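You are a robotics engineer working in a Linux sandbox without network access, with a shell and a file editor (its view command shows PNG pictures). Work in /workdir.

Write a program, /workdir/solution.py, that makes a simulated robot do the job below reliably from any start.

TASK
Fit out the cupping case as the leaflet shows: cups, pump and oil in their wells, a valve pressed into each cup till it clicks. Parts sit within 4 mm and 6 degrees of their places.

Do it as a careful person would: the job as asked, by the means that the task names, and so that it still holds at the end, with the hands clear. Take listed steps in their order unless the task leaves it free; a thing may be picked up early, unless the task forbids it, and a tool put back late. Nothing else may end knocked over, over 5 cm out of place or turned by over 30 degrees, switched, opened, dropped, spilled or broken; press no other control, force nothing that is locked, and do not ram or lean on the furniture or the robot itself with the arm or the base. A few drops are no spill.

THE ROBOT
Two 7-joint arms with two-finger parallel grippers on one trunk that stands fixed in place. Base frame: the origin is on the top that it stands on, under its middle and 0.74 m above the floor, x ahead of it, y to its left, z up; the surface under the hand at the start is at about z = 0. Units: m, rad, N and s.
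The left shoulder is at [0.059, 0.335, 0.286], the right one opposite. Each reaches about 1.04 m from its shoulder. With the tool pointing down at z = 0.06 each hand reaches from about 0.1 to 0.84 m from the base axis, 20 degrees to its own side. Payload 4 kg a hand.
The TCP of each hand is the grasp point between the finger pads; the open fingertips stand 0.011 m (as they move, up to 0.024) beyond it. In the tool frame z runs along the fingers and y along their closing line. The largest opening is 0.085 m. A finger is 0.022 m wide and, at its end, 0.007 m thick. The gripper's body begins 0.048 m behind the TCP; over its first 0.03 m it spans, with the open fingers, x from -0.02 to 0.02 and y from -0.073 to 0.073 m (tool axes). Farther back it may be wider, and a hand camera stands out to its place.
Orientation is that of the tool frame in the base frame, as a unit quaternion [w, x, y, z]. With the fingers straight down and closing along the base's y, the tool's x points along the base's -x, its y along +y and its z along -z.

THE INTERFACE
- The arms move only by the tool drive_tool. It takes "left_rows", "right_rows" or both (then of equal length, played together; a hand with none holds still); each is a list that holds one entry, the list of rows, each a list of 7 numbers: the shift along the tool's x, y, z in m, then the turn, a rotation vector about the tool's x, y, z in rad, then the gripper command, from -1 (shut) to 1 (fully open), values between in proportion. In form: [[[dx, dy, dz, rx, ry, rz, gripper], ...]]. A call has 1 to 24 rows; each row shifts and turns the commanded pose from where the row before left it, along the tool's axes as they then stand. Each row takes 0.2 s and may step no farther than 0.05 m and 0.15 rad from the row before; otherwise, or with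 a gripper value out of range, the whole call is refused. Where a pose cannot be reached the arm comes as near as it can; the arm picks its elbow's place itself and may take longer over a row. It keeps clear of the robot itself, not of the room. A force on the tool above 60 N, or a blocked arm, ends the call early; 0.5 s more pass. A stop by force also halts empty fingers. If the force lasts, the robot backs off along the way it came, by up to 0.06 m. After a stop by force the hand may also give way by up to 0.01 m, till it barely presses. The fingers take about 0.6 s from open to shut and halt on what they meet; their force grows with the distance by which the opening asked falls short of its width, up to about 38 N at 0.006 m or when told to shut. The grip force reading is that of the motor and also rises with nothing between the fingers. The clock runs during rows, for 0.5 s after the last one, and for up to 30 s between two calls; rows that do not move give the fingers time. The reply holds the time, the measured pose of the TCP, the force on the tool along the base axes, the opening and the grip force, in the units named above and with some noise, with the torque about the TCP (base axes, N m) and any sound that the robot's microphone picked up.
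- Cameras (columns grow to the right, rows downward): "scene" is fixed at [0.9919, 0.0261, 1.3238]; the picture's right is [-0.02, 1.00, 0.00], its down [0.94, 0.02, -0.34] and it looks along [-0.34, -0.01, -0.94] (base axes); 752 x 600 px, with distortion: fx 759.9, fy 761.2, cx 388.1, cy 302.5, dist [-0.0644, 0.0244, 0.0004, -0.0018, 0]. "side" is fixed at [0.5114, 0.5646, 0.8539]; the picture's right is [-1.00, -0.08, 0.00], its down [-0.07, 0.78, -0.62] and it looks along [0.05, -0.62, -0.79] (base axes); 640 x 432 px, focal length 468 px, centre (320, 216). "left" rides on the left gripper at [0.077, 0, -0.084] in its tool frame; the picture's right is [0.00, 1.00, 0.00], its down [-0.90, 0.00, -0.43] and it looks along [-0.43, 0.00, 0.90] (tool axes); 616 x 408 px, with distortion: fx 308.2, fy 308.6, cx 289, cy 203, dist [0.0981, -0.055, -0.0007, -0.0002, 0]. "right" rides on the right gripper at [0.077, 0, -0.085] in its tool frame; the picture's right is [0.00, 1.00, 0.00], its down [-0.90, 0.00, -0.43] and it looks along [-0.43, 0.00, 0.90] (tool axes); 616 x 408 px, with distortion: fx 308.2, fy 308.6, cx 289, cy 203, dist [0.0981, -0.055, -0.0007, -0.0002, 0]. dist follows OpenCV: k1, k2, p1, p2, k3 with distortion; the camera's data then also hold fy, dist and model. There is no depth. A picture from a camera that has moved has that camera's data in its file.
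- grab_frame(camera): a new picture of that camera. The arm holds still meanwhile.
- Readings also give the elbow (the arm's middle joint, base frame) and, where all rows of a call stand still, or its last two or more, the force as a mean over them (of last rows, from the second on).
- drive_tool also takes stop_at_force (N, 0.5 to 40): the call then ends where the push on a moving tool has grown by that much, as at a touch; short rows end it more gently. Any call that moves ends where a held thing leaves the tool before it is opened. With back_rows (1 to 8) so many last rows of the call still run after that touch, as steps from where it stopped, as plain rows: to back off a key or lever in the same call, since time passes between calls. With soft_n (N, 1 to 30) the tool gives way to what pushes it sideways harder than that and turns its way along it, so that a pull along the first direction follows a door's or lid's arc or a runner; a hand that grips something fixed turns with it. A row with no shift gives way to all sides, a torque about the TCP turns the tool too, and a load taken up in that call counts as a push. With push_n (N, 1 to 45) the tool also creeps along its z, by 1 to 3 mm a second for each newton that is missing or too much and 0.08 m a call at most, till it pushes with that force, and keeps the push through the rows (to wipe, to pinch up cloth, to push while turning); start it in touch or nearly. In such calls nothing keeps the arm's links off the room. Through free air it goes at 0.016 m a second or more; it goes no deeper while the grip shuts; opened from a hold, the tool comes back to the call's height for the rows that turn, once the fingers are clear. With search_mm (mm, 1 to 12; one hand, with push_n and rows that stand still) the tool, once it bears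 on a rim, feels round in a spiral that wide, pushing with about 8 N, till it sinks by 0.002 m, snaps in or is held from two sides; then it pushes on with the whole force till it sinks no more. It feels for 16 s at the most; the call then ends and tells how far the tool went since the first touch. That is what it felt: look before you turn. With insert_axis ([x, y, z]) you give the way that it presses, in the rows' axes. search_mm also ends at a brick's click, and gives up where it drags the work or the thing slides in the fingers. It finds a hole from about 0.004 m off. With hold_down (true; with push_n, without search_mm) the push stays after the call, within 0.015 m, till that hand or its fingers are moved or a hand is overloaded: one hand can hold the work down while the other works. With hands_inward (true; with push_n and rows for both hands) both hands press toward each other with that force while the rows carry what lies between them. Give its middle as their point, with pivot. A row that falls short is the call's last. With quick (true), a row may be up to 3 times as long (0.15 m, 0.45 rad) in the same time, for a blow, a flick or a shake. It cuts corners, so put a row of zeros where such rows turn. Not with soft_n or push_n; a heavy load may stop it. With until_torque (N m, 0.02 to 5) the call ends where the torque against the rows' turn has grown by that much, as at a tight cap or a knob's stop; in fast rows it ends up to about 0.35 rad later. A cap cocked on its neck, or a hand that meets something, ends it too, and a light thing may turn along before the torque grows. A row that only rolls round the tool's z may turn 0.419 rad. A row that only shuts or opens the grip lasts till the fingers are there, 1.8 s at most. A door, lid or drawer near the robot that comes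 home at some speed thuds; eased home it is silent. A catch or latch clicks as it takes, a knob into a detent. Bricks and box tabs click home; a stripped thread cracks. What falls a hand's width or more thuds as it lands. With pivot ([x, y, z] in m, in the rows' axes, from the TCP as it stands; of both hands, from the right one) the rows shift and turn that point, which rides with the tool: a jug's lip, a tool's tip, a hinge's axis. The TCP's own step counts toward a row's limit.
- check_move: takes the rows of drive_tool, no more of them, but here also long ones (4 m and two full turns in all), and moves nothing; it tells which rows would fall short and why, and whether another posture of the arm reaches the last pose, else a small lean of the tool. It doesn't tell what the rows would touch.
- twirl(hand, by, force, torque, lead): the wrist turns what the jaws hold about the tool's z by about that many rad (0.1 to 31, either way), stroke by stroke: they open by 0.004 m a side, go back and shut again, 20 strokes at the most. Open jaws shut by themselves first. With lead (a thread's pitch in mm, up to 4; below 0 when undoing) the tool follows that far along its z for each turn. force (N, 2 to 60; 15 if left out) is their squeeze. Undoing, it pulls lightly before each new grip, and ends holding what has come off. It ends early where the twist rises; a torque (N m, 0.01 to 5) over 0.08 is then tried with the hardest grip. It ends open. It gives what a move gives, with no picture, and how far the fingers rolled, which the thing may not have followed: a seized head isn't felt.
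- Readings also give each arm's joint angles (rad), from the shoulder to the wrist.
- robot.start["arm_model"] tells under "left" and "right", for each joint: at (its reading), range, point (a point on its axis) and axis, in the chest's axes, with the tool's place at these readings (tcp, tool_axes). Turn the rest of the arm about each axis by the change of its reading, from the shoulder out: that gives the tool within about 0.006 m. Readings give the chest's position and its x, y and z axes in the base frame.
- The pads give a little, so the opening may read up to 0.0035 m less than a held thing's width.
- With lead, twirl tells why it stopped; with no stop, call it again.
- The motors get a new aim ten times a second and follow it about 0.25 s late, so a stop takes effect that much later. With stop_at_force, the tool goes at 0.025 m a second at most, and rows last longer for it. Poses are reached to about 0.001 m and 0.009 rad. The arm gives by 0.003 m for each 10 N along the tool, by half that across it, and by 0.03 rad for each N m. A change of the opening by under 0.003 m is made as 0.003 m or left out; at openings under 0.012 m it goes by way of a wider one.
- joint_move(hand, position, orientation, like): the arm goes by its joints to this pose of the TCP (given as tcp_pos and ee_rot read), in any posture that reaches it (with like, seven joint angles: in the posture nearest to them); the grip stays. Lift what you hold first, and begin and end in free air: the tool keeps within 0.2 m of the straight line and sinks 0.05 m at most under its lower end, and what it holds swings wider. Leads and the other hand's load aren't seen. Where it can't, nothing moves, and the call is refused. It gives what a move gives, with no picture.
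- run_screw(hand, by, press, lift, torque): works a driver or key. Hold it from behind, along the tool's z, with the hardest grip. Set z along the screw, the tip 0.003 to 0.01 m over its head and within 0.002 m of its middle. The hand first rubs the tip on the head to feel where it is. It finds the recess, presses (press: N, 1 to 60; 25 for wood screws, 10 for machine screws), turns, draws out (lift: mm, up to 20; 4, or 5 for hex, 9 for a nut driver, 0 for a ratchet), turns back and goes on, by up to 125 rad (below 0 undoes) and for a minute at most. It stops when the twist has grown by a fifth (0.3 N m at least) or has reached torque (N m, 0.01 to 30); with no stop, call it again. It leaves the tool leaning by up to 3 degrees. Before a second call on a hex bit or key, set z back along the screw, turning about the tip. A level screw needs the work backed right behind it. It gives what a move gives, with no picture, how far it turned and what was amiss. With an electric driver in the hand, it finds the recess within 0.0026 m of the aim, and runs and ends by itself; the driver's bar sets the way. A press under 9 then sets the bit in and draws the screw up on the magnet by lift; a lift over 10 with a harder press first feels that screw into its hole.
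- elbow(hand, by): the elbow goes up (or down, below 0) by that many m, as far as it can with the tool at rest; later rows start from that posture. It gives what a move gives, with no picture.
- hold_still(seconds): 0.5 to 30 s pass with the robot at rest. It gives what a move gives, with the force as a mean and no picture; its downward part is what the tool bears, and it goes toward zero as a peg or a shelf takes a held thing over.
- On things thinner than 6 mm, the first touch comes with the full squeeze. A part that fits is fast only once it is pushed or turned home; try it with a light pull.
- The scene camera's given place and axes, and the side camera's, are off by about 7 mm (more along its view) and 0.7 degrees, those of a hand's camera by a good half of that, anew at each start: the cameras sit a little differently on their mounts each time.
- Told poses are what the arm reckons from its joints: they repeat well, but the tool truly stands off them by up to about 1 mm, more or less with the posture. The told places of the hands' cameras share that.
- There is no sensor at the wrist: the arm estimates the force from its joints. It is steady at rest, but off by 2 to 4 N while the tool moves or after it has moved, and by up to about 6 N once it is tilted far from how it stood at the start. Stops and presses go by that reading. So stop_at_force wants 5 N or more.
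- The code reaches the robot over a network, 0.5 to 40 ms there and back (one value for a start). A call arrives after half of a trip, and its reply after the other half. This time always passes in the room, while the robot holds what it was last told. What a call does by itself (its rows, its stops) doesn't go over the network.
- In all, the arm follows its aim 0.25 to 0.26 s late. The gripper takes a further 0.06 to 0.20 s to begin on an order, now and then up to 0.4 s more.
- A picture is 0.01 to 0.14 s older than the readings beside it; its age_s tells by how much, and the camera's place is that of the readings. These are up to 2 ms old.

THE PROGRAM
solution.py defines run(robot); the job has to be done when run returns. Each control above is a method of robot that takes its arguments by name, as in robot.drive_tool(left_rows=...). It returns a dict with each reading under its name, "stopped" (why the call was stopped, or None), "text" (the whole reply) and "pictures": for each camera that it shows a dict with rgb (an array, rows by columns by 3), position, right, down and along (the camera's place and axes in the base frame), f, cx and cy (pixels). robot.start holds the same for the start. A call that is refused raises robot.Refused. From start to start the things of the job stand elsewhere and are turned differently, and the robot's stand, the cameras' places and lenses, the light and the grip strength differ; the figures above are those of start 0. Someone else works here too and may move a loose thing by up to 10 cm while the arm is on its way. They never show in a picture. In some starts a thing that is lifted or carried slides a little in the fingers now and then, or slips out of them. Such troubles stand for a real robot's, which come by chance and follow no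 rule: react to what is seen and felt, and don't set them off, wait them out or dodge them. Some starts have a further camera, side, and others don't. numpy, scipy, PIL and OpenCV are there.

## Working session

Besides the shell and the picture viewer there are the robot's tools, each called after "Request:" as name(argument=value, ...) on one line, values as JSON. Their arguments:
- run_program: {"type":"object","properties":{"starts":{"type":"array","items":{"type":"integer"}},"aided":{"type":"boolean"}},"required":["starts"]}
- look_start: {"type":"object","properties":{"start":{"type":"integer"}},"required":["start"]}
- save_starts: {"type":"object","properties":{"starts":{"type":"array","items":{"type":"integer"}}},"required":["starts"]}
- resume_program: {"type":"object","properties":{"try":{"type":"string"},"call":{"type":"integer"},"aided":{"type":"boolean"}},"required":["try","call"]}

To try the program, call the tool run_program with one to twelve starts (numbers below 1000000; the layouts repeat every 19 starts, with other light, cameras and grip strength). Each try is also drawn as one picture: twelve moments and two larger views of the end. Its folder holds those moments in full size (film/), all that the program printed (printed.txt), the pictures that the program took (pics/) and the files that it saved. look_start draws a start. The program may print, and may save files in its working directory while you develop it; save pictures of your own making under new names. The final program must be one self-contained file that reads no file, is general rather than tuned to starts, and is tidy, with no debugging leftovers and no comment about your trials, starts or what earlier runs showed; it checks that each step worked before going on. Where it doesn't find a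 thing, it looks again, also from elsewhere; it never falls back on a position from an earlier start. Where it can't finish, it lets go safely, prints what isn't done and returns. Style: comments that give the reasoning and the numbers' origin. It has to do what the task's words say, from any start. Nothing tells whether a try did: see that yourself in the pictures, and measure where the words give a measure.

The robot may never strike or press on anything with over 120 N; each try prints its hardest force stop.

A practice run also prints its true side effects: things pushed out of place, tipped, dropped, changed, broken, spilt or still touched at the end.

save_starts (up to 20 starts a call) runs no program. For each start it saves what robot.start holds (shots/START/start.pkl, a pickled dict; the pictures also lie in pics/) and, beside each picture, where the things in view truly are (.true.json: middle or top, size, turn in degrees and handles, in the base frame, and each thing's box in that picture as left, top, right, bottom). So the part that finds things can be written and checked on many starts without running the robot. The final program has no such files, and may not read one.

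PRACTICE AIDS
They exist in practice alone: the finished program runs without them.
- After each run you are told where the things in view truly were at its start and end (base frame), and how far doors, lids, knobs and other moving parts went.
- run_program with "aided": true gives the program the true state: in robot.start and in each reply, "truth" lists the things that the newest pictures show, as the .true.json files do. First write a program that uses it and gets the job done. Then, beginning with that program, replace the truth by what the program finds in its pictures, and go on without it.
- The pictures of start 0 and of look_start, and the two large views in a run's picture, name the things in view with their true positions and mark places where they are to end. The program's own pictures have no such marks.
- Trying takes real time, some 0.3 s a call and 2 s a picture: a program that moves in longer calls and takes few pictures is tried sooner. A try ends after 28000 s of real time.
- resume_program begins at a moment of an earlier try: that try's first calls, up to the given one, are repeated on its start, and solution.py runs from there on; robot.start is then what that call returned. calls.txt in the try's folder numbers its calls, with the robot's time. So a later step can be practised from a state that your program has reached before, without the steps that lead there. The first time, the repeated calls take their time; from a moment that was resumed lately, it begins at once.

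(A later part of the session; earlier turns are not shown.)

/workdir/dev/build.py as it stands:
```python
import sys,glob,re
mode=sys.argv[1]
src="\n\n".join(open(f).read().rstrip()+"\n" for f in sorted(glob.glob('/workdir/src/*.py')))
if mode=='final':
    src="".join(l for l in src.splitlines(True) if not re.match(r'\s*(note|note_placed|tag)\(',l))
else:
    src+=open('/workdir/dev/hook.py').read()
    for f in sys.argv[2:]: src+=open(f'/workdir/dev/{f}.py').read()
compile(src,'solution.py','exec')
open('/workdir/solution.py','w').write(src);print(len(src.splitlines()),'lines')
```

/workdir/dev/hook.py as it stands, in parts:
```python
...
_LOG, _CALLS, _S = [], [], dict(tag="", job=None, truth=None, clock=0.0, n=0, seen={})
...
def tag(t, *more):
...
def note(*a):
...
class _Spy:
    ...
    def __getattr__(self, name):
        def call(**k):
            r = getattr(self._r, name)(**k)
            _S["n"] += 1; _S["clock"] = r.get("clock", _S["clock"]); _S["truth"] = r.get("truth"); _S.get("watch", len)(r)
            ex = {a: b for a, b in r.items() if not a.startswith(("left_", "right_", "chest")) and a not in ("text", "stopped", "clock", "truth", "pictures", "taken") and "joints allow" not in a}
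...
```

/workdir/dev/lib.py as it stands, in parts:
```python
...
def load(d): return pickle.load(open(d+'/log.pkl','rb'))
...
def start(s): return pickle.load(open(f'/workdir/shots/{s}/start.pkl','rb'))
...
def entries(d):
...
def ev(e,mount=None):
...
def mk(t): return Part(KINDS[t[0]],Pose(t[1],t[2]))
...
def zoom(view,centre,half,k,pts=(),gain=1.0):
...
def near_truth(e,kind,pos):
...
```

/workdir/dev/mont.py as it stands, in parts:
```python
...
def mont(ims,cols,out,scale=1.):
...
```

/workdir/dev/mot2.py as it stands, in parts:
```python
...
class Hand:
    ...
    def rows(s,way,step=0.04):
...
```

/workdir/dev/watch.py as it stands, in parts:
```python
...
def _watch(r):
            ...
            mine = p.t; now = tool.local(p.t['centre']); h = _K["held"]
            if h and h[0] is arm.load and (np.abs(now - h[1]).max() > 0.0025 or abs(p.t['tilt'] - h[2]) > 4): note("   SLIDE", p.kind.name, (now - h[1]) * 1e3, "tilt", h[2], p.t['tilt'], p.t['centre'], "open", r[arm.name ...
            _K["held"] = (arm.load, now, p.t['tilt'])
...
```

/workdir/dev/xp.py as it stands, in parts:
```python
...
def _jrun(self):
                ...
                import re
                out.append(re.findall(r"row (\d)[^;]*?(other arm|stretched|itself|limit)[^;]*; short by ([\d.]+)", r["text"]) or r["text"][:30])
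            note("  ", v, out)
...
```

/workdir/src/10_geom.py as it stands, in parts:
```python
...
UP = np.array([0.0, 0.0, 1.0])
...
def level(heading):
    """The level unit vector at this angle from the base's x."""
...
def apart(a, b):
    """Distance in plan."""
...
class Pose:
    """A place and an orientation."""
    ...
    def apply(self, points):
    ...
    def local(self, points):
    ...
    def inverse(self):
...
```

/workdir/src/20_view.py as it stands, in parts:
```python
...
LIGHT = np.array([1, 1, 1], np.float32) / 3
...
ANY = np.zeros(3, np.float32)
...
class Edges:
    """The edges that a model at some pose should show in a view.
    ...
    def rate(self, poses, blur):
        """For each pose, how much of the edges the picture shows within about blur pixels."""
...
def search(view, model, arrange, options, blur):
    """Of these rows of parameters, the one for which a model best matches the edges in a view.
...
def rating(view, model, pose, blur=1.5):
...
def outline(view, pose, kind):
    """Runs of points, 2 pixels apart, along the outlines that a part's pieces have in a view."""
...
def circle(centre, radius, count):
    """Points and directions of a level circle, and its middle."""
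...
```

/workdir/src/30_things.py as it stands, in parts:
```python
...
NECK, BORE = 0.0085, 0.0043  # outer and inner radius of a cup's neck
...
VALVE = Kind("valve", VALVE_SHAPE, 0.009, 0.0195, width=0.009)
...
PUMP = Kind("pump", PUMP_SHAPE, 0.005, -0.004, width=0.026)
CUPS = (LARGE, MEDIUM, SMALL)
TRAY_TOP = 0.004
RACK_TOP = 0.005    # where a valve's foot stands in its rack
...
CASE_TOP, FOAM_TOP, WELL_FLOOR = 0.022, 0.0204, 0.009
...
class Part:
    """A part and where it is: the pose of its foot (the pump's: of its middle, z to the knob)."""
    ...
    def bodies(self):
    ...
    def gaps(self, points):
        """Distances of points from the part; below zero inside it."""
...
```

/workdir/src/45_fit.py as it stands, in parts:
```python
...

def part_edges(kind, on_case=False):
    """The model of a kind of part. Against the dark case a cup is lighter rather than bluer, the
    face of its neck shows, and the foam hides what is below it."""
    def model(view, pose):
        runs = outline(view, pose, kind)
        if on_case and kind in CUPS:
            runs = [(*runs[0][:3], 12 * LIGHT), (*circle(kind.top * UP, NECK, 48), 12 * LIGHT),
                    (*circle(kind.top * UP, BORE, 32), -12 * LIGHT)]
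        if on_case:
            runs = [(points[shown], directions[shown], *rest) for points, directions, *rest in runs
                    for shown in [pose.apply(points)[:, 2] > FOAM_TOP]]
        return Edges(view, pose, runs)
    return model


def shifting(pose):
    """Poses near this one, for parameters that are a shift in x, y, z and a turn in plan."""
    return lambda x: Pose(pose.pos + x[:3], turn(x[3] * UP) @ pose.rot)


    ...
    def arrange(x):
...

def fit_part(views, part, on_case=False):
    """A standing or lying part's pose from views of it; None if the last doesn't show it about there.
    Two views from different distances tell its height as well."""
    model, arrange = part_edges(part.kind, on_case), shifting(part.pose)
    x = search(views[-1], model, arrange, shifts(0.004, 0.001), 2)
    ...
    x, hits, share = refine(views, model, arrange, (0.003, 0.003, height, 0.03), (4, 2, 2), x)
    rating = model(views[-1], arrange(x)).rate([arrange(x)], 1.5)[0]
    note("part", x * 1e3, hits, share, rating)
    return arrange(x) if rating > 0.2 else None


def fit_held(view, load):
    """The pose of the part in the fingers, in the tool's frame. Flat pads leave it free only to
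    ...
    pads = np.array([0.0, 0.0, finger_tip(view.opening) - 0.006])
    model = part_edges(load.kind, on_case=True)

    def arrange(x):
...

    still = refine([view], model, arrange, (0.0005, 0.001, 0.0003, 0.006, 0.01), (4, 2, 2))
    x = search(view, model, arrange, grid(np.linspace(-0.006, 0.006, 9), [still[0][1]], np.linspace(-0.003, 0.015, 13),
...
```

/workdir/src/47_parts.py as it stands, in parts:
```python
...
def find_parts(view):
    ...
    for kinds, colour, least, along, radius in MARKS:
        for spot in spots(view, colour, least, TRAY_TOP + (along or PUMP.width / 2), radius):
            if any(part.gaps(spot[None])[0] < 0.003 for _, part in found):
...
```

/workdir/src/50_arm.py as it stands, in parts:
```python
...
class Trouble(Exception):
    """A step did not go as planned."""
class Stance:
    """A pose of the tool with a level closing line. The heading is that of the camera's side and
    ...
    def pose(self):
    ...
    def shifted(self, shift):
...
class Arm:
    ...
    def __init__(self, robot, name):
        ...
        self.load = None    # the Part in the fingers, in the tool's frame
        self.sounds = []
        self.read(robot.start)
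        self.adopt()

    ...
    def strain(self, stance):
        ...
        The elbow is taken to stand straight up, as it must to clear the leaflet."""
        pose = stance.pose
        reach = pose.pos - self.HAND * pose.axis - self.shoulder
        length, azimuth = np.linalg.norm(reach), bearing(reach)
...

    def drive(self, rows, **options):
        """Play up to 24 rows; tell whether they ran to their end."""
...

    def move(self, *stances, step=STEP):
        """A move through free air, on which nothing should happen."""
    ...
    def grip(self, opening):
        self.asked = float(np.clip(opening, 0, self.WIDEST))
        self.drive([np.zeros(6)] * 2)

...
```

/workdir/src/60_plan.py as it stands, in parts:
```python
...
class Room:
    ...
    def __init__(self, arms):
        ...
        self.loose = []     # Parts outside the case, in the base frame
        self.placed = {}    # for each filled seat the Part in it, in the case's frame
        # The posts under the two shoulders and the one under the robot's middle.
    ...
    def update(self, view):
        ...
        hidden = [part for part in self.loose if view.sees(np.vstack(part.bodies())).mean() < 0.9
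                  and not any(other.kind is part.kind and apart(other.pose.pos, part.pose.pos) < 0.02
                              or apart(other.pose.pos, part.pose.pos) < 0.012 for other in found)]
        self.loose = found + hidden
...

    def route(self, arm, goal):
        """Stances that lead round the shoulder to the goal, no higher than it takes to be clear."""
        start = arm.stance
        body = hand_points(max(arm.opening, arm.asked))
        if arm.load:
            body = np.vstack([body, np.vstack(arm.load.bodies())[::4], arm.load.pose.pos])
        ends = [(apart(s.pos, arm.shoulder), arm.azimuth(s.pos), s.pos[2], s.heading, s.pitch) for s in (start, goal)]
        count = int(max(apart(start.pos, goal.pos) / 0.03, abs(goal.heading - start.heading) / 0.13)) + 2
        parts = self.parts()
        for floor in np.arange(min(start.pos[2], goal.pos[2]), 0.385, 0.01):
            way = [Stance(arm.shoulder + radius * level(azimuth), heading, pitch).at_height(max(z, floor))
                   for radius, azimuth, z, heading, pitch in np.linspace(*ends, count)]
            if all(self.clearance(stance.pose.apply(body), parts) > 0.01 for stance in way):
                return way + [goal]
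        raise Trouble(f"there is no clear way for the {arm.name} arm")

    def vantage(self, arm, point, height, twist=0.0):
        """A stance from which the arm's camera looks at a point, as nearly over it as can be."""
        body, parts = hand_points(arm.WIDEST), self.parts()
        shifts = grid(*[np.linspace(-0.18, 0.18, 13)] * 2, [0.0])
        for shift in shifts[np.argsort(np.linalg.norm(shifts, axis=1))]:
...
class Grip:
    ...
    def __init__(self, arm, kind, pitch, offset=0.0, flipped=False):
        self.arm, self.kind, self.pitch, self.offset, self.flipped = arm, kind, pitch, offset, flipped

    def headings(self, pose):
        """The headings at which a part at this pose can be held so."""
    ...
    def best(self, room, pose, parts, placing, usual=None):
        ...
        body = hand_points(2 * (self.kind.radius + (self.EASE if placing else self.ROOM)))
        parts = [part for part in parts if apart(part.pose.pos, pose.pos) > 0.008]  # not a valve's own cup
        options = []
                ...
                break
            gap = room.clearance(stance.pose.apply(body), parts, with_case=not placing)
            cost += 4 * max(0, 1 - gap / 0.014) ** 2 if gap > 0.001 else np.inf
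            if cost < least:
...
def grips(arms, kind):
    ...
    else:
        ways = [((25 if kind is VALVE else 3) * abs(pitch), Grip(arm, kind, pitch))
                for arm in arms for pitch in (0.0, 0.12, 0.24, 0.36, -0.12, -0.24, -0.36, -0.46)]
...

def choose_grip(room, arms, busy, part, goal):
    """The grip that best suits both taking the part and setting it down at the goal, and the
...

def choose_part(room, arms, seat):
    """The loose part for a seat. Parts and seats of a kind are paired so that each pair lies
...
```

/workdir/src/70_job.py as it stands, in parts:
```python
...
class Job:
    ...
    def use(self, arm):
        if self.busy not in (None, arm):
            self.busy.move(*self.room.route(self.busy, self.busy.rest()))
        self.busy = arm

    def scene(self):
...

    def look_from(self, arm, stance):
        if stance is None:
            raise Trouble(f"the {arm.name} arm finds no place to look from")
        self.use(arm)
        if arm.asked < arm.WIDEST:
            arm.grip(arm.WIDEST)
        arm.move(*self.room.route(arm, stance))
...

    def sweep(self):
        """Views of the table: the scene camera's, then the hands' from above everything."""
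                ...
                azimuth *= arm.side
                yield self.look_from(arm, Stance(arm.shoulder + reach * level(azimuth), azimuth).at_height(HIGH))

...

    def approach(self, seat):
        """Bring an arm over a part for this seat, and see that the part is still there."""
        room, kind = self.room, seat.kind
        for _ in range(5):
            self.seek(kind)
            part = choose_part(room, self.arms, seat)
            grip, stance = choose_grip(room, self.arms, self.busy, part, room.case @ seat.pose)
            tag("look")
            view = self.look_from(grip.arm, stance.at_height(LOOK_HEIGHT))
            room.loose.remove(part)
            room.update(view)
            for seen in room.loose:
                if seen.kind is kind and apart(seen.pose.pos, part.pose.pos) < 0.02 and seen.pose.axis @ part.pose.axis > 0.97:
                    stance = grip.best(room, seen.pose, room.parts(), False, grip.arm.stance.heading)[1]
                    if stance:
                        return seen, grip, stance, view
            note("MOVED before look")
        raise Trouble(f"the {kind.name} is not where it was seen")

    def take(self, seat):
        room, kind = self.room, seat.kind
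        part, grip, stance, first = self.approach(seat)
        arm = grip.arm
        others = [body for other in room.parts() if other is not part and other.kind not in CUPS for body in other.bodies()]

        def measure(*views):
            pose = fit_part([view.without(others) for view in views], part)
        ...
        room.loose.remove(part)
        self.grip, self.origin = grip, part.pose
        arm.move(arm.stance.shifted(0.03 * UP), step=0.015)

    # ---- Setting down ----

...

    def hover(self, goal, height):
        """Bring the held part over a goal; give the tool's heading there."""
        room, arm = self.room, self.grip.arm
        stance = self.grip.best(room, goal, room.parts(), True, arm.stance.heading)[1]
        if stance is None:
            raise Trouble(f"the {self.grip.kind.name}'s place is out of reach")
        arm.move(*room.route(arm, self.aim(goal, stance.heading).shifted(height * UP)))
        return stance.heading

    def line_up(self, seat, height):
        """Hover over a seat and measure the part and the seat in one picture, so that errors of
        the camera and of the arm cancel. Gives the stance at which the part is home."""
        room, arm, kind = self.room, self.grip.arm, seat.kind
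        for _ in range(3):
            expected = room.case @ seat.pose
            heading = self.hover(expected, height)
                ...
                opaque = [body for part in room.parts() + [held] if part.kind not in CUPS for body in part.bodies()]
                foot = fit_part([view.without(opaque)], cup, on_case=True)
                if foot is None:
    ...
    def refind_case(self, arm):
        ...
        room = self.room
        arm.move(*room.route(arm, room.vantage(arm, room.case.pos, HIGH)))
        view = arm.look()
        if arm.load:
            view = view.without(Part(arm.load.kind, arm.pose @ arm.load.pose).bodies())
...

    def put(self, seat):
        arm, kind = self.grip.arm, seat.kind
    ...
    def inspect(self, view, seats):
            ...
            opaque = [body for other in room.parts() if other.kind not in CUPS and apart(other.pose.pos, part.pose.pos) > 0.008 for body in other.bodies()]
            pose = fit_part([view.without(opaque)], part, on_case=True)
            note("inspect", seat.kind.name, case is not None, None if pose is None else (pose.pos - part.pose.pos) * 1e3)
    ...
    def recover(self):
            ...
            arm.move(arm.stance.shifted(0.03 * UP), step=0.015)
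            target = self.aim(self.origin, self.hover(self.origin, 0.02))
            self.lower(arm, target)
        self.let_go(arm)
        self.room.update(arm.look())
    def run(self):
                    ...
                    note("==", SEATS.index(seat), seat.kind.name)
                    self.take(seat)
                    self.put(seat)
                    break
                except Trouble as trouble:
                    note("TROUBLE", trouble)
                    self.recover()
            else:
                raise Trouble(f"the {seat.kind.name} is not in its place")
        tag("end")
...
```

Request:
resume_program(try="017_start107", call=228)

```text
start 107: the program ran to its end; ended at 322 s after 82 calls; force stops 0; side effects: none; picture: runs/018_start107/film.png
truly, at the start (base frame, m): cupping case middle [0.376, -0.01, 0.011], turned 45.0 degrees; large vacuum cup middle [0.489, -0.173, 0.033], turned 131.0 degrees; large vacuum cup middle [0.661, -0.128, 0.033], turned 131.0 degrees; medium vacuum cup middle [0.541, -0.233, 0.033], turned 131.0 degrees; medium vacuum cup middle [0.549, -0.12, 0.033], turned 131.0 degrees; small vacuum cup middle [0.601, -0.18, 0.033], turned 131.0 degrees; small vacuum cup middle [0.609, -0.067, 0.033], turned 131.0 degrees; hand pump middle [0.106, 0.2, 0.017], turned -133.0 degrees; glide oil bottle middle [0.182, 0.074, 0.038], turned 20.0 degrees; cup valve middle [0.27, 0.255, 0.018], turned 137.0 degrees; cup valve middle [0.24, 0.222, 0.018], turned 137.0 degrees; cup valve middle [0.234, 0.289, 0.018], turned 137.0 degrees; cup valve middle [0.203, 0.256, 0.018], turned 137.0 degrees; cup valve middle [0.197, 0.323, 0.018], turned 137.0 degrees; cup valve middle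 [0.166, 0.29, 0.018], turned 137.0 degrees; cup tray middle [0.575, -0.15, 0.006], turned 131.0 degrees
truly, at the end (base frame, m): cupping case middle [0.376, -0.01, 0.011], turned 45.0 degrees; large vacuum cup middle [0.264, -0.029, 0.038], turned 134.0 degrees; large vacuum cup middle [0.314, -0.082, 0.038], turned 135.0 degrees; medium vacuum cup middle [0.372, -0.027, 0.038], turned 142.0 degrees; medium vacuum cup middle [0.319, 0.025, 0.038], turned 140.0 degrees; small vacuum cup middle [0.37, 0.076, 0.038], turned -180.0 degrees; small vacuum cup middle [0.422, 0.024, 0.038], turned 173.0 degrees; hand pump middle [0.106, 0.2, 0.017], turned -133.0 degrees; glide oil bottle middle [0.182, 0.074, 0.038], turned 20.0 degrees; cup valve middle [0.319, 0.025, 0.073], turned 133.0 degrees; cup valve middle [0.314, -0.082, 0.073], turned 132.0 degrees; cup valve middle [0.372, -0.027, 0.073], turned 142.0 degrees; cup valve middle [0.264, -0.029, 0.073], turned 140.0 degrees; cup valve middle [0.197, 0.323, 0.018], turned 137.0 degrees; cup valve middle [0.166, 0.29, 0.018], turned 137.0 degrees; valve tray middle [0.166, 0.215, 0.007], turned 137.0 degrees
```

```bash
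cd /workdir && cut -c1-330 runs/018_start107/out.txt | sed "s/other arm/O/g; s/[()']//g"
```

```text
[231 308] LEFT 0.55 0.4 [0.401 0.539 0.38 ] [-0.35  0.2   0.27  1.4  -0.05  1.54  0.06] [0.139 0.365 0.698]
[232 308] {stopped: None, text: every row is in reach, every row is in reach: }
[236 308]    0.197, 0.323 [every row is in reach, every row is in reach, every row is in reach, every row is in reach, [2, O, 0.02]]
[241 308]    0.166, 0.29 [every row is in reach, right hand would fall short: r, right hand would fall short: r, [2, O, 0.031], [2, O, 0.041]]
[246 308]    0.185, 0.316 [every row is in reach, every row is in reach, right hand would fall short: r, right hand would fall short: r, [2, O, 0.032]]
[247 311] LEFT 1.2 0.45 [0.223 0.75  0.38 ] [-0.85  0.35  0.55  1.24 -0.18  1.6   0.16] [0.152 0.443 0.681]
[252 311]    0.197, 0.323 [every row is in reach, every row is in reach, every row is in reach, every row is in reach, [2, O, 0.024]]
[257 311]    0.166, 0.29 [every row is in reach, right hand would fall short: r, right hand would fall short: r, [2, O, 0.035], [2, O, 0.043]]
[262 311]    0.185, 0.316 [every row is in reach, every row is in reach, right hand would fall short: r, [2, O, 0.015], [2, O, 0.035]]
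[263 314] LEFT 1.57 0.55 [0.06  0.881 0.35 ] [-1.31  0.64  0.62  0.89 -0.36  1.7   0.22] [0.12  0.576 0.622]
[268 314]    0.197, 0.323 [every row is in reach, every row is in reach, every row is in reach, every row is in reach, [2, O, 0.026]]
[273 314]    0.166, 0.29 [every row is in reach, right hand would fall short: r, right hand would fall short: r, [2, O, 0.035], [2, O, 0.043]]
[278 314]    0.185, 0.316 [every row is in reach, every row is in reach, right hand would fall short: r, [2, O, 0.022], [2, O, 0.036]]
[279 317] LEFT 1.57 0.35 [0.061 0.68  0.4  ] [-1.01  0.08  0.63  1.49 -0.05  1.58  0.07] [0.074 0.365 0.705]
[284 317]    0.197, 0.323 [every row is in reach, every row is in reach, every row is in reach, every row is in reach, [2, O, 0.024]]
[289 317]    0.166, 0.29 [every row is in reach, right hand would fall short: r, right hand would fall short: r, [2, O, 0.035], [2, O, 0.043]]
[294 317]    0.185, 0.316 [every row is in reach, every row is in reach, right hand would fall short: r, [2, O, 0.017], [2, O, 0.035]]
[295 322] LEFT 0.9 0.6 [0.434 0.8   0.33 ] [-0.78  0.76  0.37  0.67 -0.25  1.74  0.11] [0.264 0.54  0.588]
[300 322]    0.197, 0.323 [every row is in reach, every row is in reach, every row is in reach, every row is in reach, [2, O, 0.023]]
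[305 322]    0.166, 0.29 [every row is in reach, right hand would fall short: r, right hand would fall short: r, [2, O, 0.035], [2, O, 0.043]]
[310 322]    0.185, 0.316 [every row is in reach, every row is in reach, right hand would fall short: r, [2, O, 0.013], [2, O, 0.035]]
[310 322] END real 25 s, cpu 1 s
```

```bash
cd /workdir && cat > /tmp/a.py <<'E'
import sys; sys.path.insert(0,'/workdir/dev')
from lib import *
d=start(0)
class Rb: start=d
R,Lf=Arm(Rb,'right'),Arm(Rb,'left'); print(Lf.shoulder)
ok={(0.197,0.323):'YYYYn',(0.166,0.29):'Ynnnn',(0.185,0.316):'YYnnn'}
for v in ok:
    s=''
    for tw,o in zip((-1.6,-.8,0,.8,1.6),ok[v]):
        p=np.array((*v,.125)); st=Stance(p,R.azimuth(p)+tw); P=st.pose.apply(hand_points(.03)); P=P[P[:,2]<.336]
        s+=' %s %3.0f'%(o,1e3*np.hypot(*(P-Lf.shoulder)[:,:2].T).min())
    print(v,s)
C=pickle.load(open('runs/018_start107/calls.pkl','rb'))
import re
for c in C[2:20]:
    if c['name']=='check_move': print([str(v)[:95] for k,v in c['r'].items() if k!='stopped' and v])
from collections import defaultdict
S=defaultdict(list)
for f in glob.glob('runs/01[67]*/out.txt'):
    k=None
    for l in open(f):
        if '==' in l: k=l.split()[4]; n=0
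        m=re.search(r'\] part \[(.*)\] (\d+) (\S+) (\S+)',l)
        if m: n+=1; S[k,min(n,3) if k!='valve' else min(n,4)].append((float(m[3]),float(m[4]),np.hypot(*[float(x) for x in m[1].split()[:2]])))
for k in sorted(S): a=np.array(S[k]); print(k,len(a),'share',np.sort(a[:,0])[:3].round(2),'rating',np.sort(a[:,1])[:3].round(2),'shift',np.sort(a[:,2])[-2:].round(1))
E
python3 /tmp/a.py; grep -h "held \[" runs/017_start10[67]/out.txt | sed 's/np.float64//g' | awk 'NR<3|| NR==15' | cut -c1-200
```

```text
[0.0597 0.33   0.2856]
(0.197, 0.323)  Y  63 Y  64 Y  74 Y  62 n  36
(0.166, 0.29)  Y  40 n  51 n  50 n  15 n  12
(0.185, 0.316)  Y  53 Y  56 n  64 n  47 n  27
[]
[]
[]
[]
['row 2, 3 (row 2: the arm would meet the other arm; short by 0.02 m and 0.0 rad; no clear postur']
[]
["row 2, 3 (row 2: the arm would meet the robot's body; short by 0.004 m and 0.0 rad; no clear po"]
["row 2, 3 (row 2: the arm would meet the robot's body; short by 0.019 m and 0.0 rad; no clear po"]
['row 2, 3 (row 2: the arm would meet the other arm; short by 0.031 m and 0.0 rad; no clear postu']
['row 2, 3 (row 2: the arm would meet the other arm; short by 0.041 m and 0.0 rad; no clear postu']
[]
[]
["row 2, 3 (row 2: the arm would meet the robot's body; short by 0.007 m and 0.0 rad; no clear po"]
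["row 3 (row 3: the arm would meet the robot's body; short by 0.016 m and 0.0 rad; no clear postu"]
['row 2, 3 (row 2: the arm would meet the other arm; short by 0.032 m and 0.0 rad; no clear postu']
[]
('large', 1) 17 share [0.54 0.78 0.79] rating [0.56 0.57 0.58] shift [1.8 2.8]
('large', 2) 17 share [0.38 0.63 0.74] rating [0.25 0.49 0.57] shift [0.6 3.8]
('large', 3) 13 share [0.55 0.59 0.65] rating [0.4  0.41 0.43] shift [1.3 1.4]
('medium', 1) 14 share [0.87 0.9  0.9 ] rating [0.59 0.59 0.6 ] shift [0.6 0.7]
('medium', 2) 14 share [0.78 0.8  0.82] rating [0.58 0.6  0.61] shift [0.5 0.7]
('medium', 3) 14 share [0.7  0.75 0.75] rating [0.48 0.54 0.56] shift [1.2 1.3]
('oil', 1) 4 share [0.66 0.72 0.72] rating [0.4  0.44 0.45] shift [0.4 0.6]
('oil', 2) 4 share [0.7  0.73 0.77] rating [0.4  0.48 0.51] shift [0.3 0.3]
('oil', 3) 4 share [0.89 0.91 0.91] rating [0.5  0.54 0.54] shift [0.6 0.9]
('pump', 1) 4 share [0.77 0.77 0.86] rating [0.52 0.56 0.58] shift [0.6 0.6]
('pump', 2) 4 share [0.65 0.78 0.8 ] rating [0.49 0.49 0.5 ] shift [0.2 0.6]
('pump', 3) 4 share [0.47 0.58 0.77] rating [0.67 0.67 0.68] shift [1.6 1.9]
('small', 1) 14 share [0.62 0.86 0.88] rating [0.59 0.59 0.6 ] shift [0.5 1.7]
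('small', 2) 14 share [0.8  0.86 0.86] rating [0.61 0.63 0.63] shift [0.4 2.1]
('small', 3) 14 share [0.77 0.8  0.82] rating [0.54 0.56 0.56] shift [1.4 1.8]
('valve', 1) 34 share [0.88 0.92 0.96] rating [0.66 0.67 0.67] shift [0.6 0.7]
('valve', 2) 34 share [0.93 0.93 0.96] rating [0.65 0.66 0.67] shift [0.8 0.9]
('valve', 3) 33 share [0.54 0.58 0.62] rating [0.34 0.35 0.35] shift [1.5 1.6]
('valve', 4) 33 share [0.82 0.84 0.9 ] rating [0.71 0.71 0.72] shift [1.6 1.7]
[40 80] held [ 0.114  0.516  0.031 -3.217 -0.106] (106, (0.5608465608465608)) [-1.523  0.636  2.862 34.261 -0.124] (128, (0.6701570680628273))
[58 102] held [ 0.574  0.616  0.273 -3.375  1.297] (176, (0.7927927927927928)) [ 0.595  0.595  0.302 -6.092  0.951] (172, (0.7747747747747747))
[39 79] held [ 0.057 -0.956  0.178 -4.079 -0.019] (108, (0.5654450261780105)) [-1.678 -0.75   3.549 31.15   0.006] (128, (0.6564102564102564))
```

```bash
cd /workdir
cat > /tmp/a.py <<'E'
import sys; sys.path.insert(0,'/workdir/dev')
from lib import *
ims=[]
for r,n in(('017_start106',40),('017_start107',39),('017_start109',112)):
    e=[e for e in entries('runs/'+r) if e['n']==n][0]; v=ev(e); p=mk(e['load']); pose=v.tool@p.pose
    E=part_edges(p.kind,True)(v,pose); px=E.pixels.copy(); E.measure(3)
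    ims.append(zoom(v,pose.apply((0,0,.035)),100,3,[(px[E.seen],(0,0,255)),(E.pixels[E.found],(0,255,0))],1.7))
mont(ims,3,'/tmp/m.png',.85)
E
python3 /tmp/a.py
```

```text
(no output)
```

View /tmp/m.png

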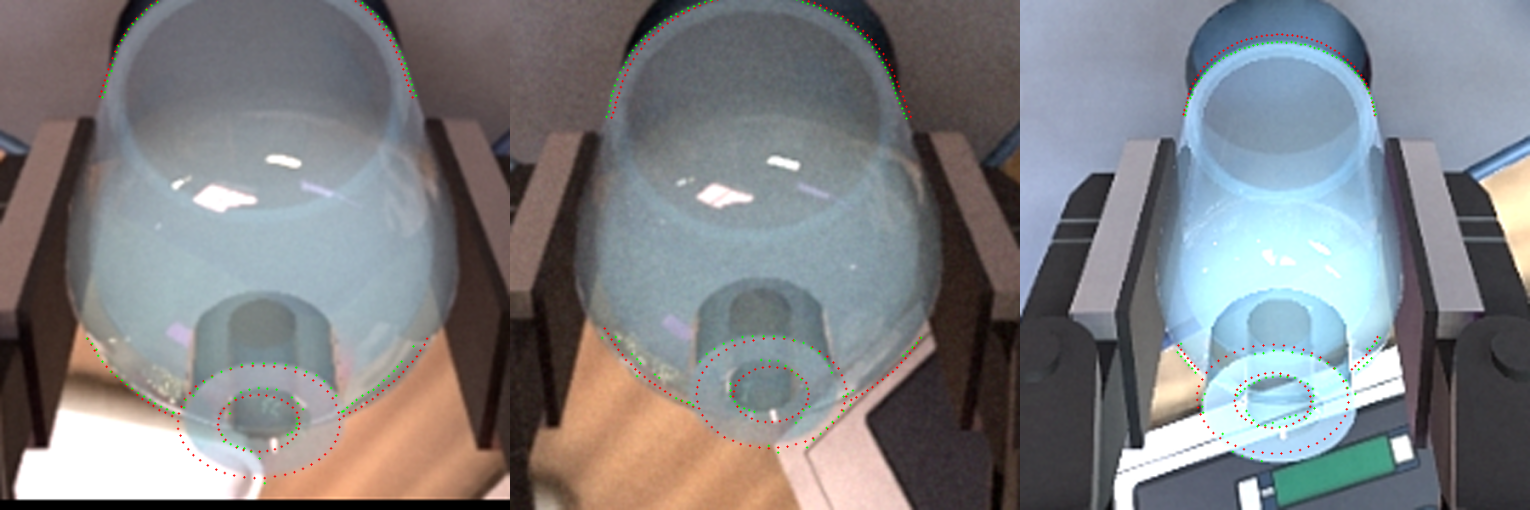

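```bash
cd /workdir && python3 - <<'E'
p='src/45_fit.py'; s=open(p).read()
a=s.index('def part_edges'); b=s.index('def shifting')
s=s[:a]+'''def part_edges(kind, on_case=False):
    """The model of a kind of part. Against the dark case a cup is lighter rather than bluer, the
    face of its neck shows, and the foam hides what is below it."""
    def model(view, pose):
        runs = outline(view, pose, kind)
        if on_case and kind in CUPS:
            runs = [runs[0][:3], circle(kind.top * UP, NECK, 48)]
            runs = [(*run, np.where(over_case(run[0]), 12 * LIGHT, ANY)) for run in runs]
            runs.append((*circle(kind.top * UP, BORE, 32), -12 * LIGHT))
        if on_case:
            runs = [(points[shown], directions[shown], inner, np.broadcast_to(colour, points.shape)[shown])
                    for points, directions, inner, colour in runs for shown in [pose.apply(points)[:, 2] > FOAM_TOP]]
        return Edges(view, pose, runs)
    return model


'''+s[b:]
open('/tmp/45_variant.py','w').write(s)
E
cat > dev/t_held.py <<'E'
import sys; sys.path.insert(0,'/workdir/dev')
from lib import *
import lib
N=[]; lib.note=lambda *a:N.append(a)
def run(label):
    out={}
    for d in sorted(glob.glob('runs/01[67]*')):
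        L=entries(d)
        for i,e in enumerate(L):
            if e['tag']=='over' and e['load'] and L[i-1]['tag']=='around':
                v=ev(e); p=mk(e['load']); h=lib.fit_held(v,p); n=N[-1]; t=near_truth(e,p.kind,(v.tool@h).pos)
                if t: out.setdefault(p.kind.name,[]).append((*((v.tool.local(t.pose.pos)-h.pos)*1e3),n[2][1],n[4][0]/n[2][0]))
    for k,a in out.items():
        a=np.array(a); print(label,k,len(a),'mean',a[:,:3].mean(0).round(1),'sd',a[:,:3].std(0).round(2),'max',np.abs(a[:,:3]).max(0).round(1),'share min %.2f'%a[:,3].min(),'ratio',np.sort(a[:,4])[-3:].round(2))
if __name__=='__main__':
    run('now')
    for f in sys.argv[1:]:
        lib.over_case=lambda P:P[:,2:]<0.02
        exec(open(f).read(),lib.__dict__); run(f[-10:])
E
python3 dev/t_held.py /tmp/45_variant.py
```

```text
now large cup 13 mean [ 0.5 -0.3 -0.4] sd [0.88 0.52 1.3 ] max [1.9 1.3 3.5] share min 0.56 ratio [1.06 1.19 1.21]
now medium cup 14 mean [ 0.5 -0.1 -0.1] sd [0.78 0.67 0.4 ] max [2.  1.1 1.1] share min 0.65 ratio [1.08 1.09 1.11]
now small cup 14 mean [ 0.5 -0.   0. ] sd [1.01 0.47 0.42] max [2.5 0.8 0.7] share min 0.61 ratio [1.03 1.04 1.05]
now valve 34 mean [ 0.2 -0.3 -0.9] sd [0.63 0.44 0.39] max [1.3 1.3 1.7] share min 0.79 ratio [1.06 1.08 1.09]
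now oil 4 mean [-0.3 -0.4 -0.2] sd [0.65 0.36 0.3 ] max [1.3 0.8 0.6] share min 0.72 ratio [0.73 0.79 0.99]
now pump 4 mean [ 0.1 -0.5 -1.1] sd [1.42 0.37 0.26] max [2.4 1.  1.5] share min 0.63 ratio [1.13 1.15 1.39]
variant.py large cup 13 mean [ 0.3 -0.3  0. ] sd [0.76 0.52 0.51] max [1.6 1.3 1.3] share min 0.68 ratio [1.02 1.03 1.04]
variant.py medium cup 14 mean [ 0.5 -0.1 -0.1] sd [0.78 0.66 0.4 ] max [2.  1.1 1.1] share min 0.66 ratio [1.07 1.08 1.13]
variant.py small cup 14 mean [ 0.5 -0.   0. ] sd [1.01 0.48 0.42] max [2.5 0.8 0.8] share min 0.65 ratio [1.02 1.02 1.07]
variant.py valve 34 mean [ 0.2 -0.3 -0.9] sd [0.63 0.44 0.39] max [1.3 1.3 1.7] share min 0.79 ratio [1.06 1.08 1.09]
variant.py oil 4 mean [-0.3 -0.4 -0.2] sd [0.65 0.36 0.3 ] max [1.3 0.8 0.6] share min 0.72 ratio [0.73 0.79 0.99]
variant.py pump 4 mean [ 0.1 -0.5 -1.1] sd [1.42 0.37 0.26] max [2.4 1.  1.5] share min 0.63 ratio [1.13 1.15 1.39]
```

```bash
cd /workdir && python3 - <<'E'
p='src/45_fit.py'; s=open(p).read()
a=s.index('def part_edges'); b=s.index('def shifting')
s=s[:a]+'''def part_edges(kind, setting="loose"):
    """The model of a kind of part that is "loose", "held" or "seated". Against the dark case a cup
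    is lighter rather than bluer, the face of its neck shows, and the foam hides what is below it.
    Behind the top of a held cup there may be anything."""
    def model(view, pose):
        runs = outline(view, pose, kind)
        if setting != "loose" and kind in CUPS:
            runs = [(*run, np.where((run[0][:, 2:] > 0.02) & (setting == "held"), ANY, 12 * LIGHT))
                    for run in (runs[0][:3], circle(kind.top * UP, NECK, 48))]
            runs.append((*circle(kind.top * UP, BORE, 32), -12 * LIGHT))
        if setting == "seated":
            runs = [(points[shown], directions[shown], inner, np.broadcast_to(colour, points.shape)[shown])
                    for points, directions, inner, colour in runs for shown in [pose.apply(points)[:, 2] > FOAM_TOP]]
        return Edges(view, pose, runs)
    return model


'''+s[b:]
s=s.replace('def fit_part(views, part, on_case=False):','def fit_part(views, part, setting="loose"):').replace('part_edges(part.kind, on_case), shifting','part_edges(part.kind, setting), shifting')
s=s.replace('''    rating = model(views[-1], arrange(x)).rate([arrange(x)], 1.5)[0]
    note("part", x * 1e3, hits, share, rating)
    return arrange(x) if rating > 0.2 else None''','''    sure = rating(views[-1], model, arrange(x))
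    note("part", x * 1e3, hits, share, sure)
    # A part that is there rates 0.4 or more, a cup seen past a held valve 0.33 or more.
    return arrange(x) if sure > (0.32 if setting == "loose" else 0.24) else None''')
s=s.replace('part_edges(load.kind, on_case=True)','part_edges(load.kind, "held")')
s=s.replace("(0.0005, 0.001, 0.0003, 0.006, 0.01), (4, 2, 2))","(0.0007, 0.001, 0.0003, 0.008, 0.01), (4, 2, 2))")
open(p,'w').write(s)

p='src/47_parts.py'; s=open(p).read()
s=s.replace('''        for spot in spots(view, colour, least, TRAY_TOP + (along or PUMP.width / 2), radius):''','''        floor = RACK_TOP if kinds == (VALVE,) else TRAY_TOP
        for spot in spots(view, colour, least, floor + (along or PUMP.width / 2), radius):''')
open(p,'w').write(s)

p='src/50_arm.py'; s=open(p).read()
s=s.replace('''        self.sounds = []
''','''        self.sounds = []
        self.barred = []    # stances that the robot has said it can't get to
''')
s=s.replace('''        pose = stance.pose
        reach = pose.pos''','''        if any(apart(stance.pos, other.pos) < 0.015 and abs(stance.heading - other.heading) < 0.15
               and abs(stance.pitch - other.pitch) < 0.05 for other in self.barred):
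            return np.inf
        pose = stance.pose
        reach = pose.pos''')
a=s.index('    def drive(self'); b=s.index('    def move(self')
s=s[:a]+'''    def rows(self, stances):
        """The rows that lead from the commanded pose through these stances, with the grip as asked."""
        poses = [self.command] + [stance.pose for stance in stances]
        steps = [a.inverse() @ b for a, b in zip(poses, poses[1:])]
        return [[*step.pos.tolist(), *Rotation.from_matrix(step.rot).as_rotvec().tolist(),
                 2 * self.asked / self.WIDEST - 1] for step in steps]

    def can_follow(self, stances):
        """Ask the robot, which keeps wider of its own body than this program's shapes tell."""
        some = [stances[int(k)] for k in np.linspace(0, len(stances) - 1, min(len(stances), 24)).round()]
        return "fall short" not in self.robot.check_move(**{self.name + "_rows": [self.rows(some)]})["text"]

    def drive(self, rows, **options):
        """Play up to 24 rows; tell whether they ran to their end."""
        reply = self.robot.drive_tool(**{self.name + "_rows": [rows]}, **options)
        self.read(reply)
        return not reply["stopped"] and not any("out of reach" in key for key in reply)

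    def follow(self, stances, step=STEP, **options):
        """Go through these stances in straight lines; tell whether the tool got to the last."""
        way, last = [], self.stance
        for stance in stances:
            count = int(np.ceil(max(np.linalg.norm(stance.pos - last.pos) / step, 1e-6,
                                    np.hypot(stance.heading - last.heading, stance.pitch - last.pitch) / self.TWIST)))
            way += [last.toward(stance, (k + 1) / count) for k in range(count)]
            last = stance
        for first in range(0, len(way), 24):
            batch = way[first:first + 24]
            if not self.drive(self.rows(batch), **options):
                self.adopt()
                return False
            self.command, self.stance = batch[-1].pose, batch[-1]
        return True

'''+s[b:]
s=s.replace("self.drive([np.zeros(6)] * 2)","self.drive([[0.0] * 6 + [2 * self.asked / self.WIDEST - 1]] * 2)")
open(p,'w').write(s)

p='src/60_plan.py'; s=open(p).read()
s=s.replace('''                  and not any(other.kind is part.kind and apart(other.pose.pos, part.pose.pos) < 0.02
                              or apart(other.pose.pos, part.pose.pos) < 0.012 for other in found)]''','''                  and all(apart(other.pose.pos, part.pose.pos) > other.kind.radius + part.kind.radius - 0.006
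                          + 0.015 * (other.kind is part.kind) for other in found)]''')
s=s.replace('''        self.placed = {}    # for each''','''        self.spots = []     # Poses on a tray from which cups were taken: flat, and now free
        self.placed = {}    # for each''')
a=s.index('    def route(self'); b=s.index('    def vantage')
s=s[:a]+'''    def route(self, arm, goal):
        """Stances that lead round the shoulder to the goal, no higher than it takes to be clear.
        The arm may also stretch or draw in early or late, to get round a post."""
        start = arm.stance
        body = hand_points(max(arm.opening, arm.asked))
        if arm.load:
            body = np.vstack([body, np.vstack(arm.load.bodies())[::4], arm.load.pose.pos])
        first, last = (np.array([apart(s.pos, arm.shoulder), arm.azimuth(s.pos), s.pos[2], s.heading, s.pitch])
                       for s in (start, goal))
        share = np.linspace(0, 1, int(max(apart(start.pos, goal.pos) / 0.025, abs(last - first)[3:].max() / 0.13)) + 2)
        parts = self.parts()
        for floor, stretch in itertools.product(np.arange(min(first[2], last[2]), 0.385, 0.01),
                                                (share, share ** 3, 1 - (1 - share) ** 3)):
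            way = [Stance(arm.shoulder + radius * level(azimuth), heading, pitch).at_height(max(z, floor))
                   for radius, azimuth, z, heading, pitch in first + np.c_[stretch, share, share, share, share] * (last - first)]
            if all(self.clearance(stance.pose.apply(body), parts) > 0.01 for stance in way):
                return way + [goal]
        return None

'''+s[b:]
s=s.replace('''            gap = room.clearance(stance.pose.apply(body), parts, with_case=not placing)
''','''            gap = min(room.clearance(stance.pose.apply(body), parts, with_case=not placing),
                      room.clearance(stance.at_height(LOOK_HEIGHT).pose.apply(wide), []) - 0.011)
''')
s=s.replace('''        parts = [part for part in parts if apart(part.pose.pos, pose.pos) > 0.008]''','''        wide = body if placing else hand_points(self.arm.WIDEST)
        parts = [part for part in parts if apart(part.pose.pos, pose.pos) > 0.008]''')
s=s.replace("ways = [((25 if kind is VALVE else 3) * abs(pitch), Grip(arm, kind, pitch))","ways = [(3 * abs(pitch), Grip(arm, kind, pitch))")
a=s.index('def choose_grip'); b=s.index('def choose_part')
s=s[:a]+'''def choose_grip(room, arms, busy, part, seat):
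    """The grip that best suits both taking the part and seating it, and the stance for taking it.
    If none suits both, it is one for bringing the part to a free spot (its relay), to be taken
    anew there. A valve is pressed only with upright fingers. Changing arms costs a little, so
    that one arm does a run of parts."""
    others = [other for other in room.parts() if other is not part]
    goal = room.case @ seat.pose
    spots = [Pose(spot.pos + part.kind.radius * UP * (part.kind is PUMP), goal.rot) for spot in room.spots
             if all(other.gaps(spot.pos[None] + 0.01 * UP)[0] > 0.04 for other in room.parts())]
    for relay in [None] + sorted(spots, key=lambda spot: apart(spot.pos, goal.pos)):
        least, chosen = np.inf, None
        for cost, grip in grips(arms, part.kind):
            cost += 0.5 * (grip.arm is not busy)
            if cost < least and (relay or part.kind is not VALVE or grip.pitch == 0):
                taking, stance = grip.best(room, part.pose, others, False)
                if cost + taking < least:
                    cost += taking + grip.best(room, relay or goal, others, True)[0]
                    if cost < least:
                        least, chosen, grip.relay = cost, (grip, stance), relay
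        if chosen:
            return chosen
    raise Trouble(f"no arm can take the {part.kind.name} to its place")


'''+s[b:]
s=s.replace('''self.offset, self.flipped = arm, kind, pitch, offset, flipped
''','''self.offset, self.flipped = arm, kind, pitch, offset, flipped
        self.relay = None
''')
open(p,'w').write(s)

p='src/70_job.py'; s=open(p).read()
s=s.replace('''        if self.busy not in (None, arm):
            self.busy.move(*self.room.route(self.busy, self.busy.rest()))
        self.busy = arm
''','''        if self.busy not in (None, arm) and not self.go(self.busy, self.busy.rest()):
            raise Trouble(f"the {self.busy.name} arm finds no way to its rest")
        self.busy = arm

    def go(self, arm, stance, *beyond):
        """Move to a stance, unless there is no way to it and on to those beyond; tell which."""
        self.use(arm)
        if arm.load is None and arm.asked < arm.WIDEST:
            arm.grip(arm.WIDEST)
        way = self.room.route(arm, stance)
        if way is None or not arm.can_follow(way + list(beyond)):
            note("barred", arm.name, stance.pos, stance.heading - arm.azimuth(stance.pos), stance.pitch, way is None)
            return False
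        arm.move(*way)
        return True
''')
a=s.index('    def look_from'); b=s.index('    def sweep')
s=s[:a]+'''    def look_from(self, arm, stance):
        if stance is None or not self.go(arm, stance):
            raise Trouble(f"the {arm.name} arm finds no place to look from")
        return arm.look()

'''+s[b:]
s=s.replace('''                yield self.look_from(arm, Stance(arm.shoulder + reach * level(azimuth), azimuth).at_height(HIGH))''','''                if self.go(arm, Stance(arm.shoulder + reach * level(azimuth), azimuth).at_height(HIGH)):
                    yield arm.look()''')
a=s.index('    def approach'); b=s.index('    def take(')
s=s[:a]+'''    def approach(self, seat):
        """Bring an arm over a part for this seat, and see that the part is still there."""
        room, kind = self.room, seat.kind
        for _ in range(40):
            self.seek(kind)
            part = choose_part(room, self.arms, seat)
            grip, stance = choose_grip(room, self.arms, self.busy, part, seat)
            arm = grip.arm
            if not self.go(arm, stance.at_height(LOOK_HEIGHT), stance):
                arm.barred.append(stance)
                continue
            tag("look")
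            view = arm.look()
            room.loose.remove(part)
            room.update(view)
            for seen in room.loose:
                if seen.kind is kind and apart(seen.pose.pos, part.pose.pos) < 0.02 and seen.pose.axis @ part.pose.axis > 0.97:
                    stance = grip.best(room, seen.pose, room.parts(), False, arm.stance.heading)[1]
                    if stance and arm.can_follow([stance.at_height(LOOK_HEIGHT), stance]):
                        return seen, grip, stance, view
                    arm.barred += [stance] if stance else []
            note("again after look")
        raise Trouble(f"the {kind.name} can't be got at")

'''+s[b:]
s=s.replace('''        arm = grip.arm
        others = [body for other in room.parts() if other is not part and other.kind not in CUPS for body in other.bodies()]
''','''        arm = grip.arm
        room.loose.remove(part)     # if this fails, the next look tells where it is
        others = [body for other in room.parts() if other.kind not in CUPS for body in other.bodies()]
''')
s=s.replace('''        room.loose.remove(part)
        self.grip, self.origin = grip, part.pose
''','''        self.grip, self.origin = grip, part.pose
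        if kind in CUPS and abs(part.pose.pos[2] - TRAY_TOP) < 0.002:
            room.spots.append(Pose(part.pose.pos).at_height(TRAY_TOP) if False else Pose((*part.pose.pos[:2], TRAY_TOP)))
''').replace("Pose(part.pose.pos).at_height(TRAY_TOP) if False else ","")
a=s.index('    def hover'); b=s.index('    def line_up')
s=s[:a]+'''    def hover(self, goal, height):
        """Bring the held part over a goal; give the tool's heading there."""
        room, arm = self.room, self.grip.arm
        for _ in range(25):
            stance = self.grip.best(room, goal, room.parts(), True, arm.stance.heading)[1]
            if stance is None:
                break
            target = self.aim(goal, stance.heading)
            if self.go(arm, target.shifted(height * UP), target):
                return stance.heading
            arm.barred.append(stance)
        raise Trouble(f"the {self.grip.kind.name}'s place is out of reach")

'''+s[b:]
s=s.replace('cup, on_case=True)','cup, "seated")').replace('part, on_case=True)','part, "seated")')
s=s.replace('''        arm.move(*room.route(arm, room.vantage(arm, room.case.pos, HIGH)))
        view = arm.look()
''','''        view = self.look_from(arm, room.vantage(arm, room.case.pos, HIGH))
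''')
s=s.replace('''    def put(self, seat):''','''    def set_down(self, pose):
        """Stand the held part at a free place."""
        arm = self.grip.arm
        heading = self.hover(pose, 0.025)
        tag("relay")
        arm.load.pose = fit_held(arm.look(), arm.load)
        target = self.aim(pose, heading)
        arm.move(target.shifted(0.008 * UP))
        self.lower(arm, target)
        self.room.loose.append(Part(arm.load.kind, pose))
        self.let_go(arm)

    def put(self, seat):''')
s=s.replace('''            target = self.aim(self.origin, self.hover(self.origin, 0.02))
            self.lower(arm, target)
        self.let_go(arm)''','''            self.set_down(self.origin)
        self.let_go(arm)''')
s=s.replace('''                    self.take(seat)
                    self.put(seat)
                    break
''','''                    self.take(seat)
                    if self.grip.relay:
                        note("RELAY")
                        self.set_down(self.grip.relay)
                        continue
                    self.put(seat)
                    break
''').replace("            for _ in range(3):\n                try:","            for _ in range(5):\n                try:")
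open(p,'w').write(s)
p='dev/hook.py'; s=open(p).read()
s=s.replace('_S["truth"] = r.get("truth"); _S.get("watch", len)(r)','_S["truth"] = r.get("truth", _S["truth"]); _S.get("watch", len)(r)')
open(p,'w').write(s)
p='dev/watch.py'; s=open(p).read()
s=s.replace('if h and h[0] is arm.load and (','if h and h[0] is arm.load and r[arm.name + "_grasp_force"] + 99 * (arm.asked < p.kind.width) > 7 and (').replace("abs(p.t['tilt'] - h[2]) > 4","abs(p.t['tilt'] - h[2]) > 3")
open(p,'w').write(s)
E
python3 dev/build.py dev watch
```

```text
1582 lines
```

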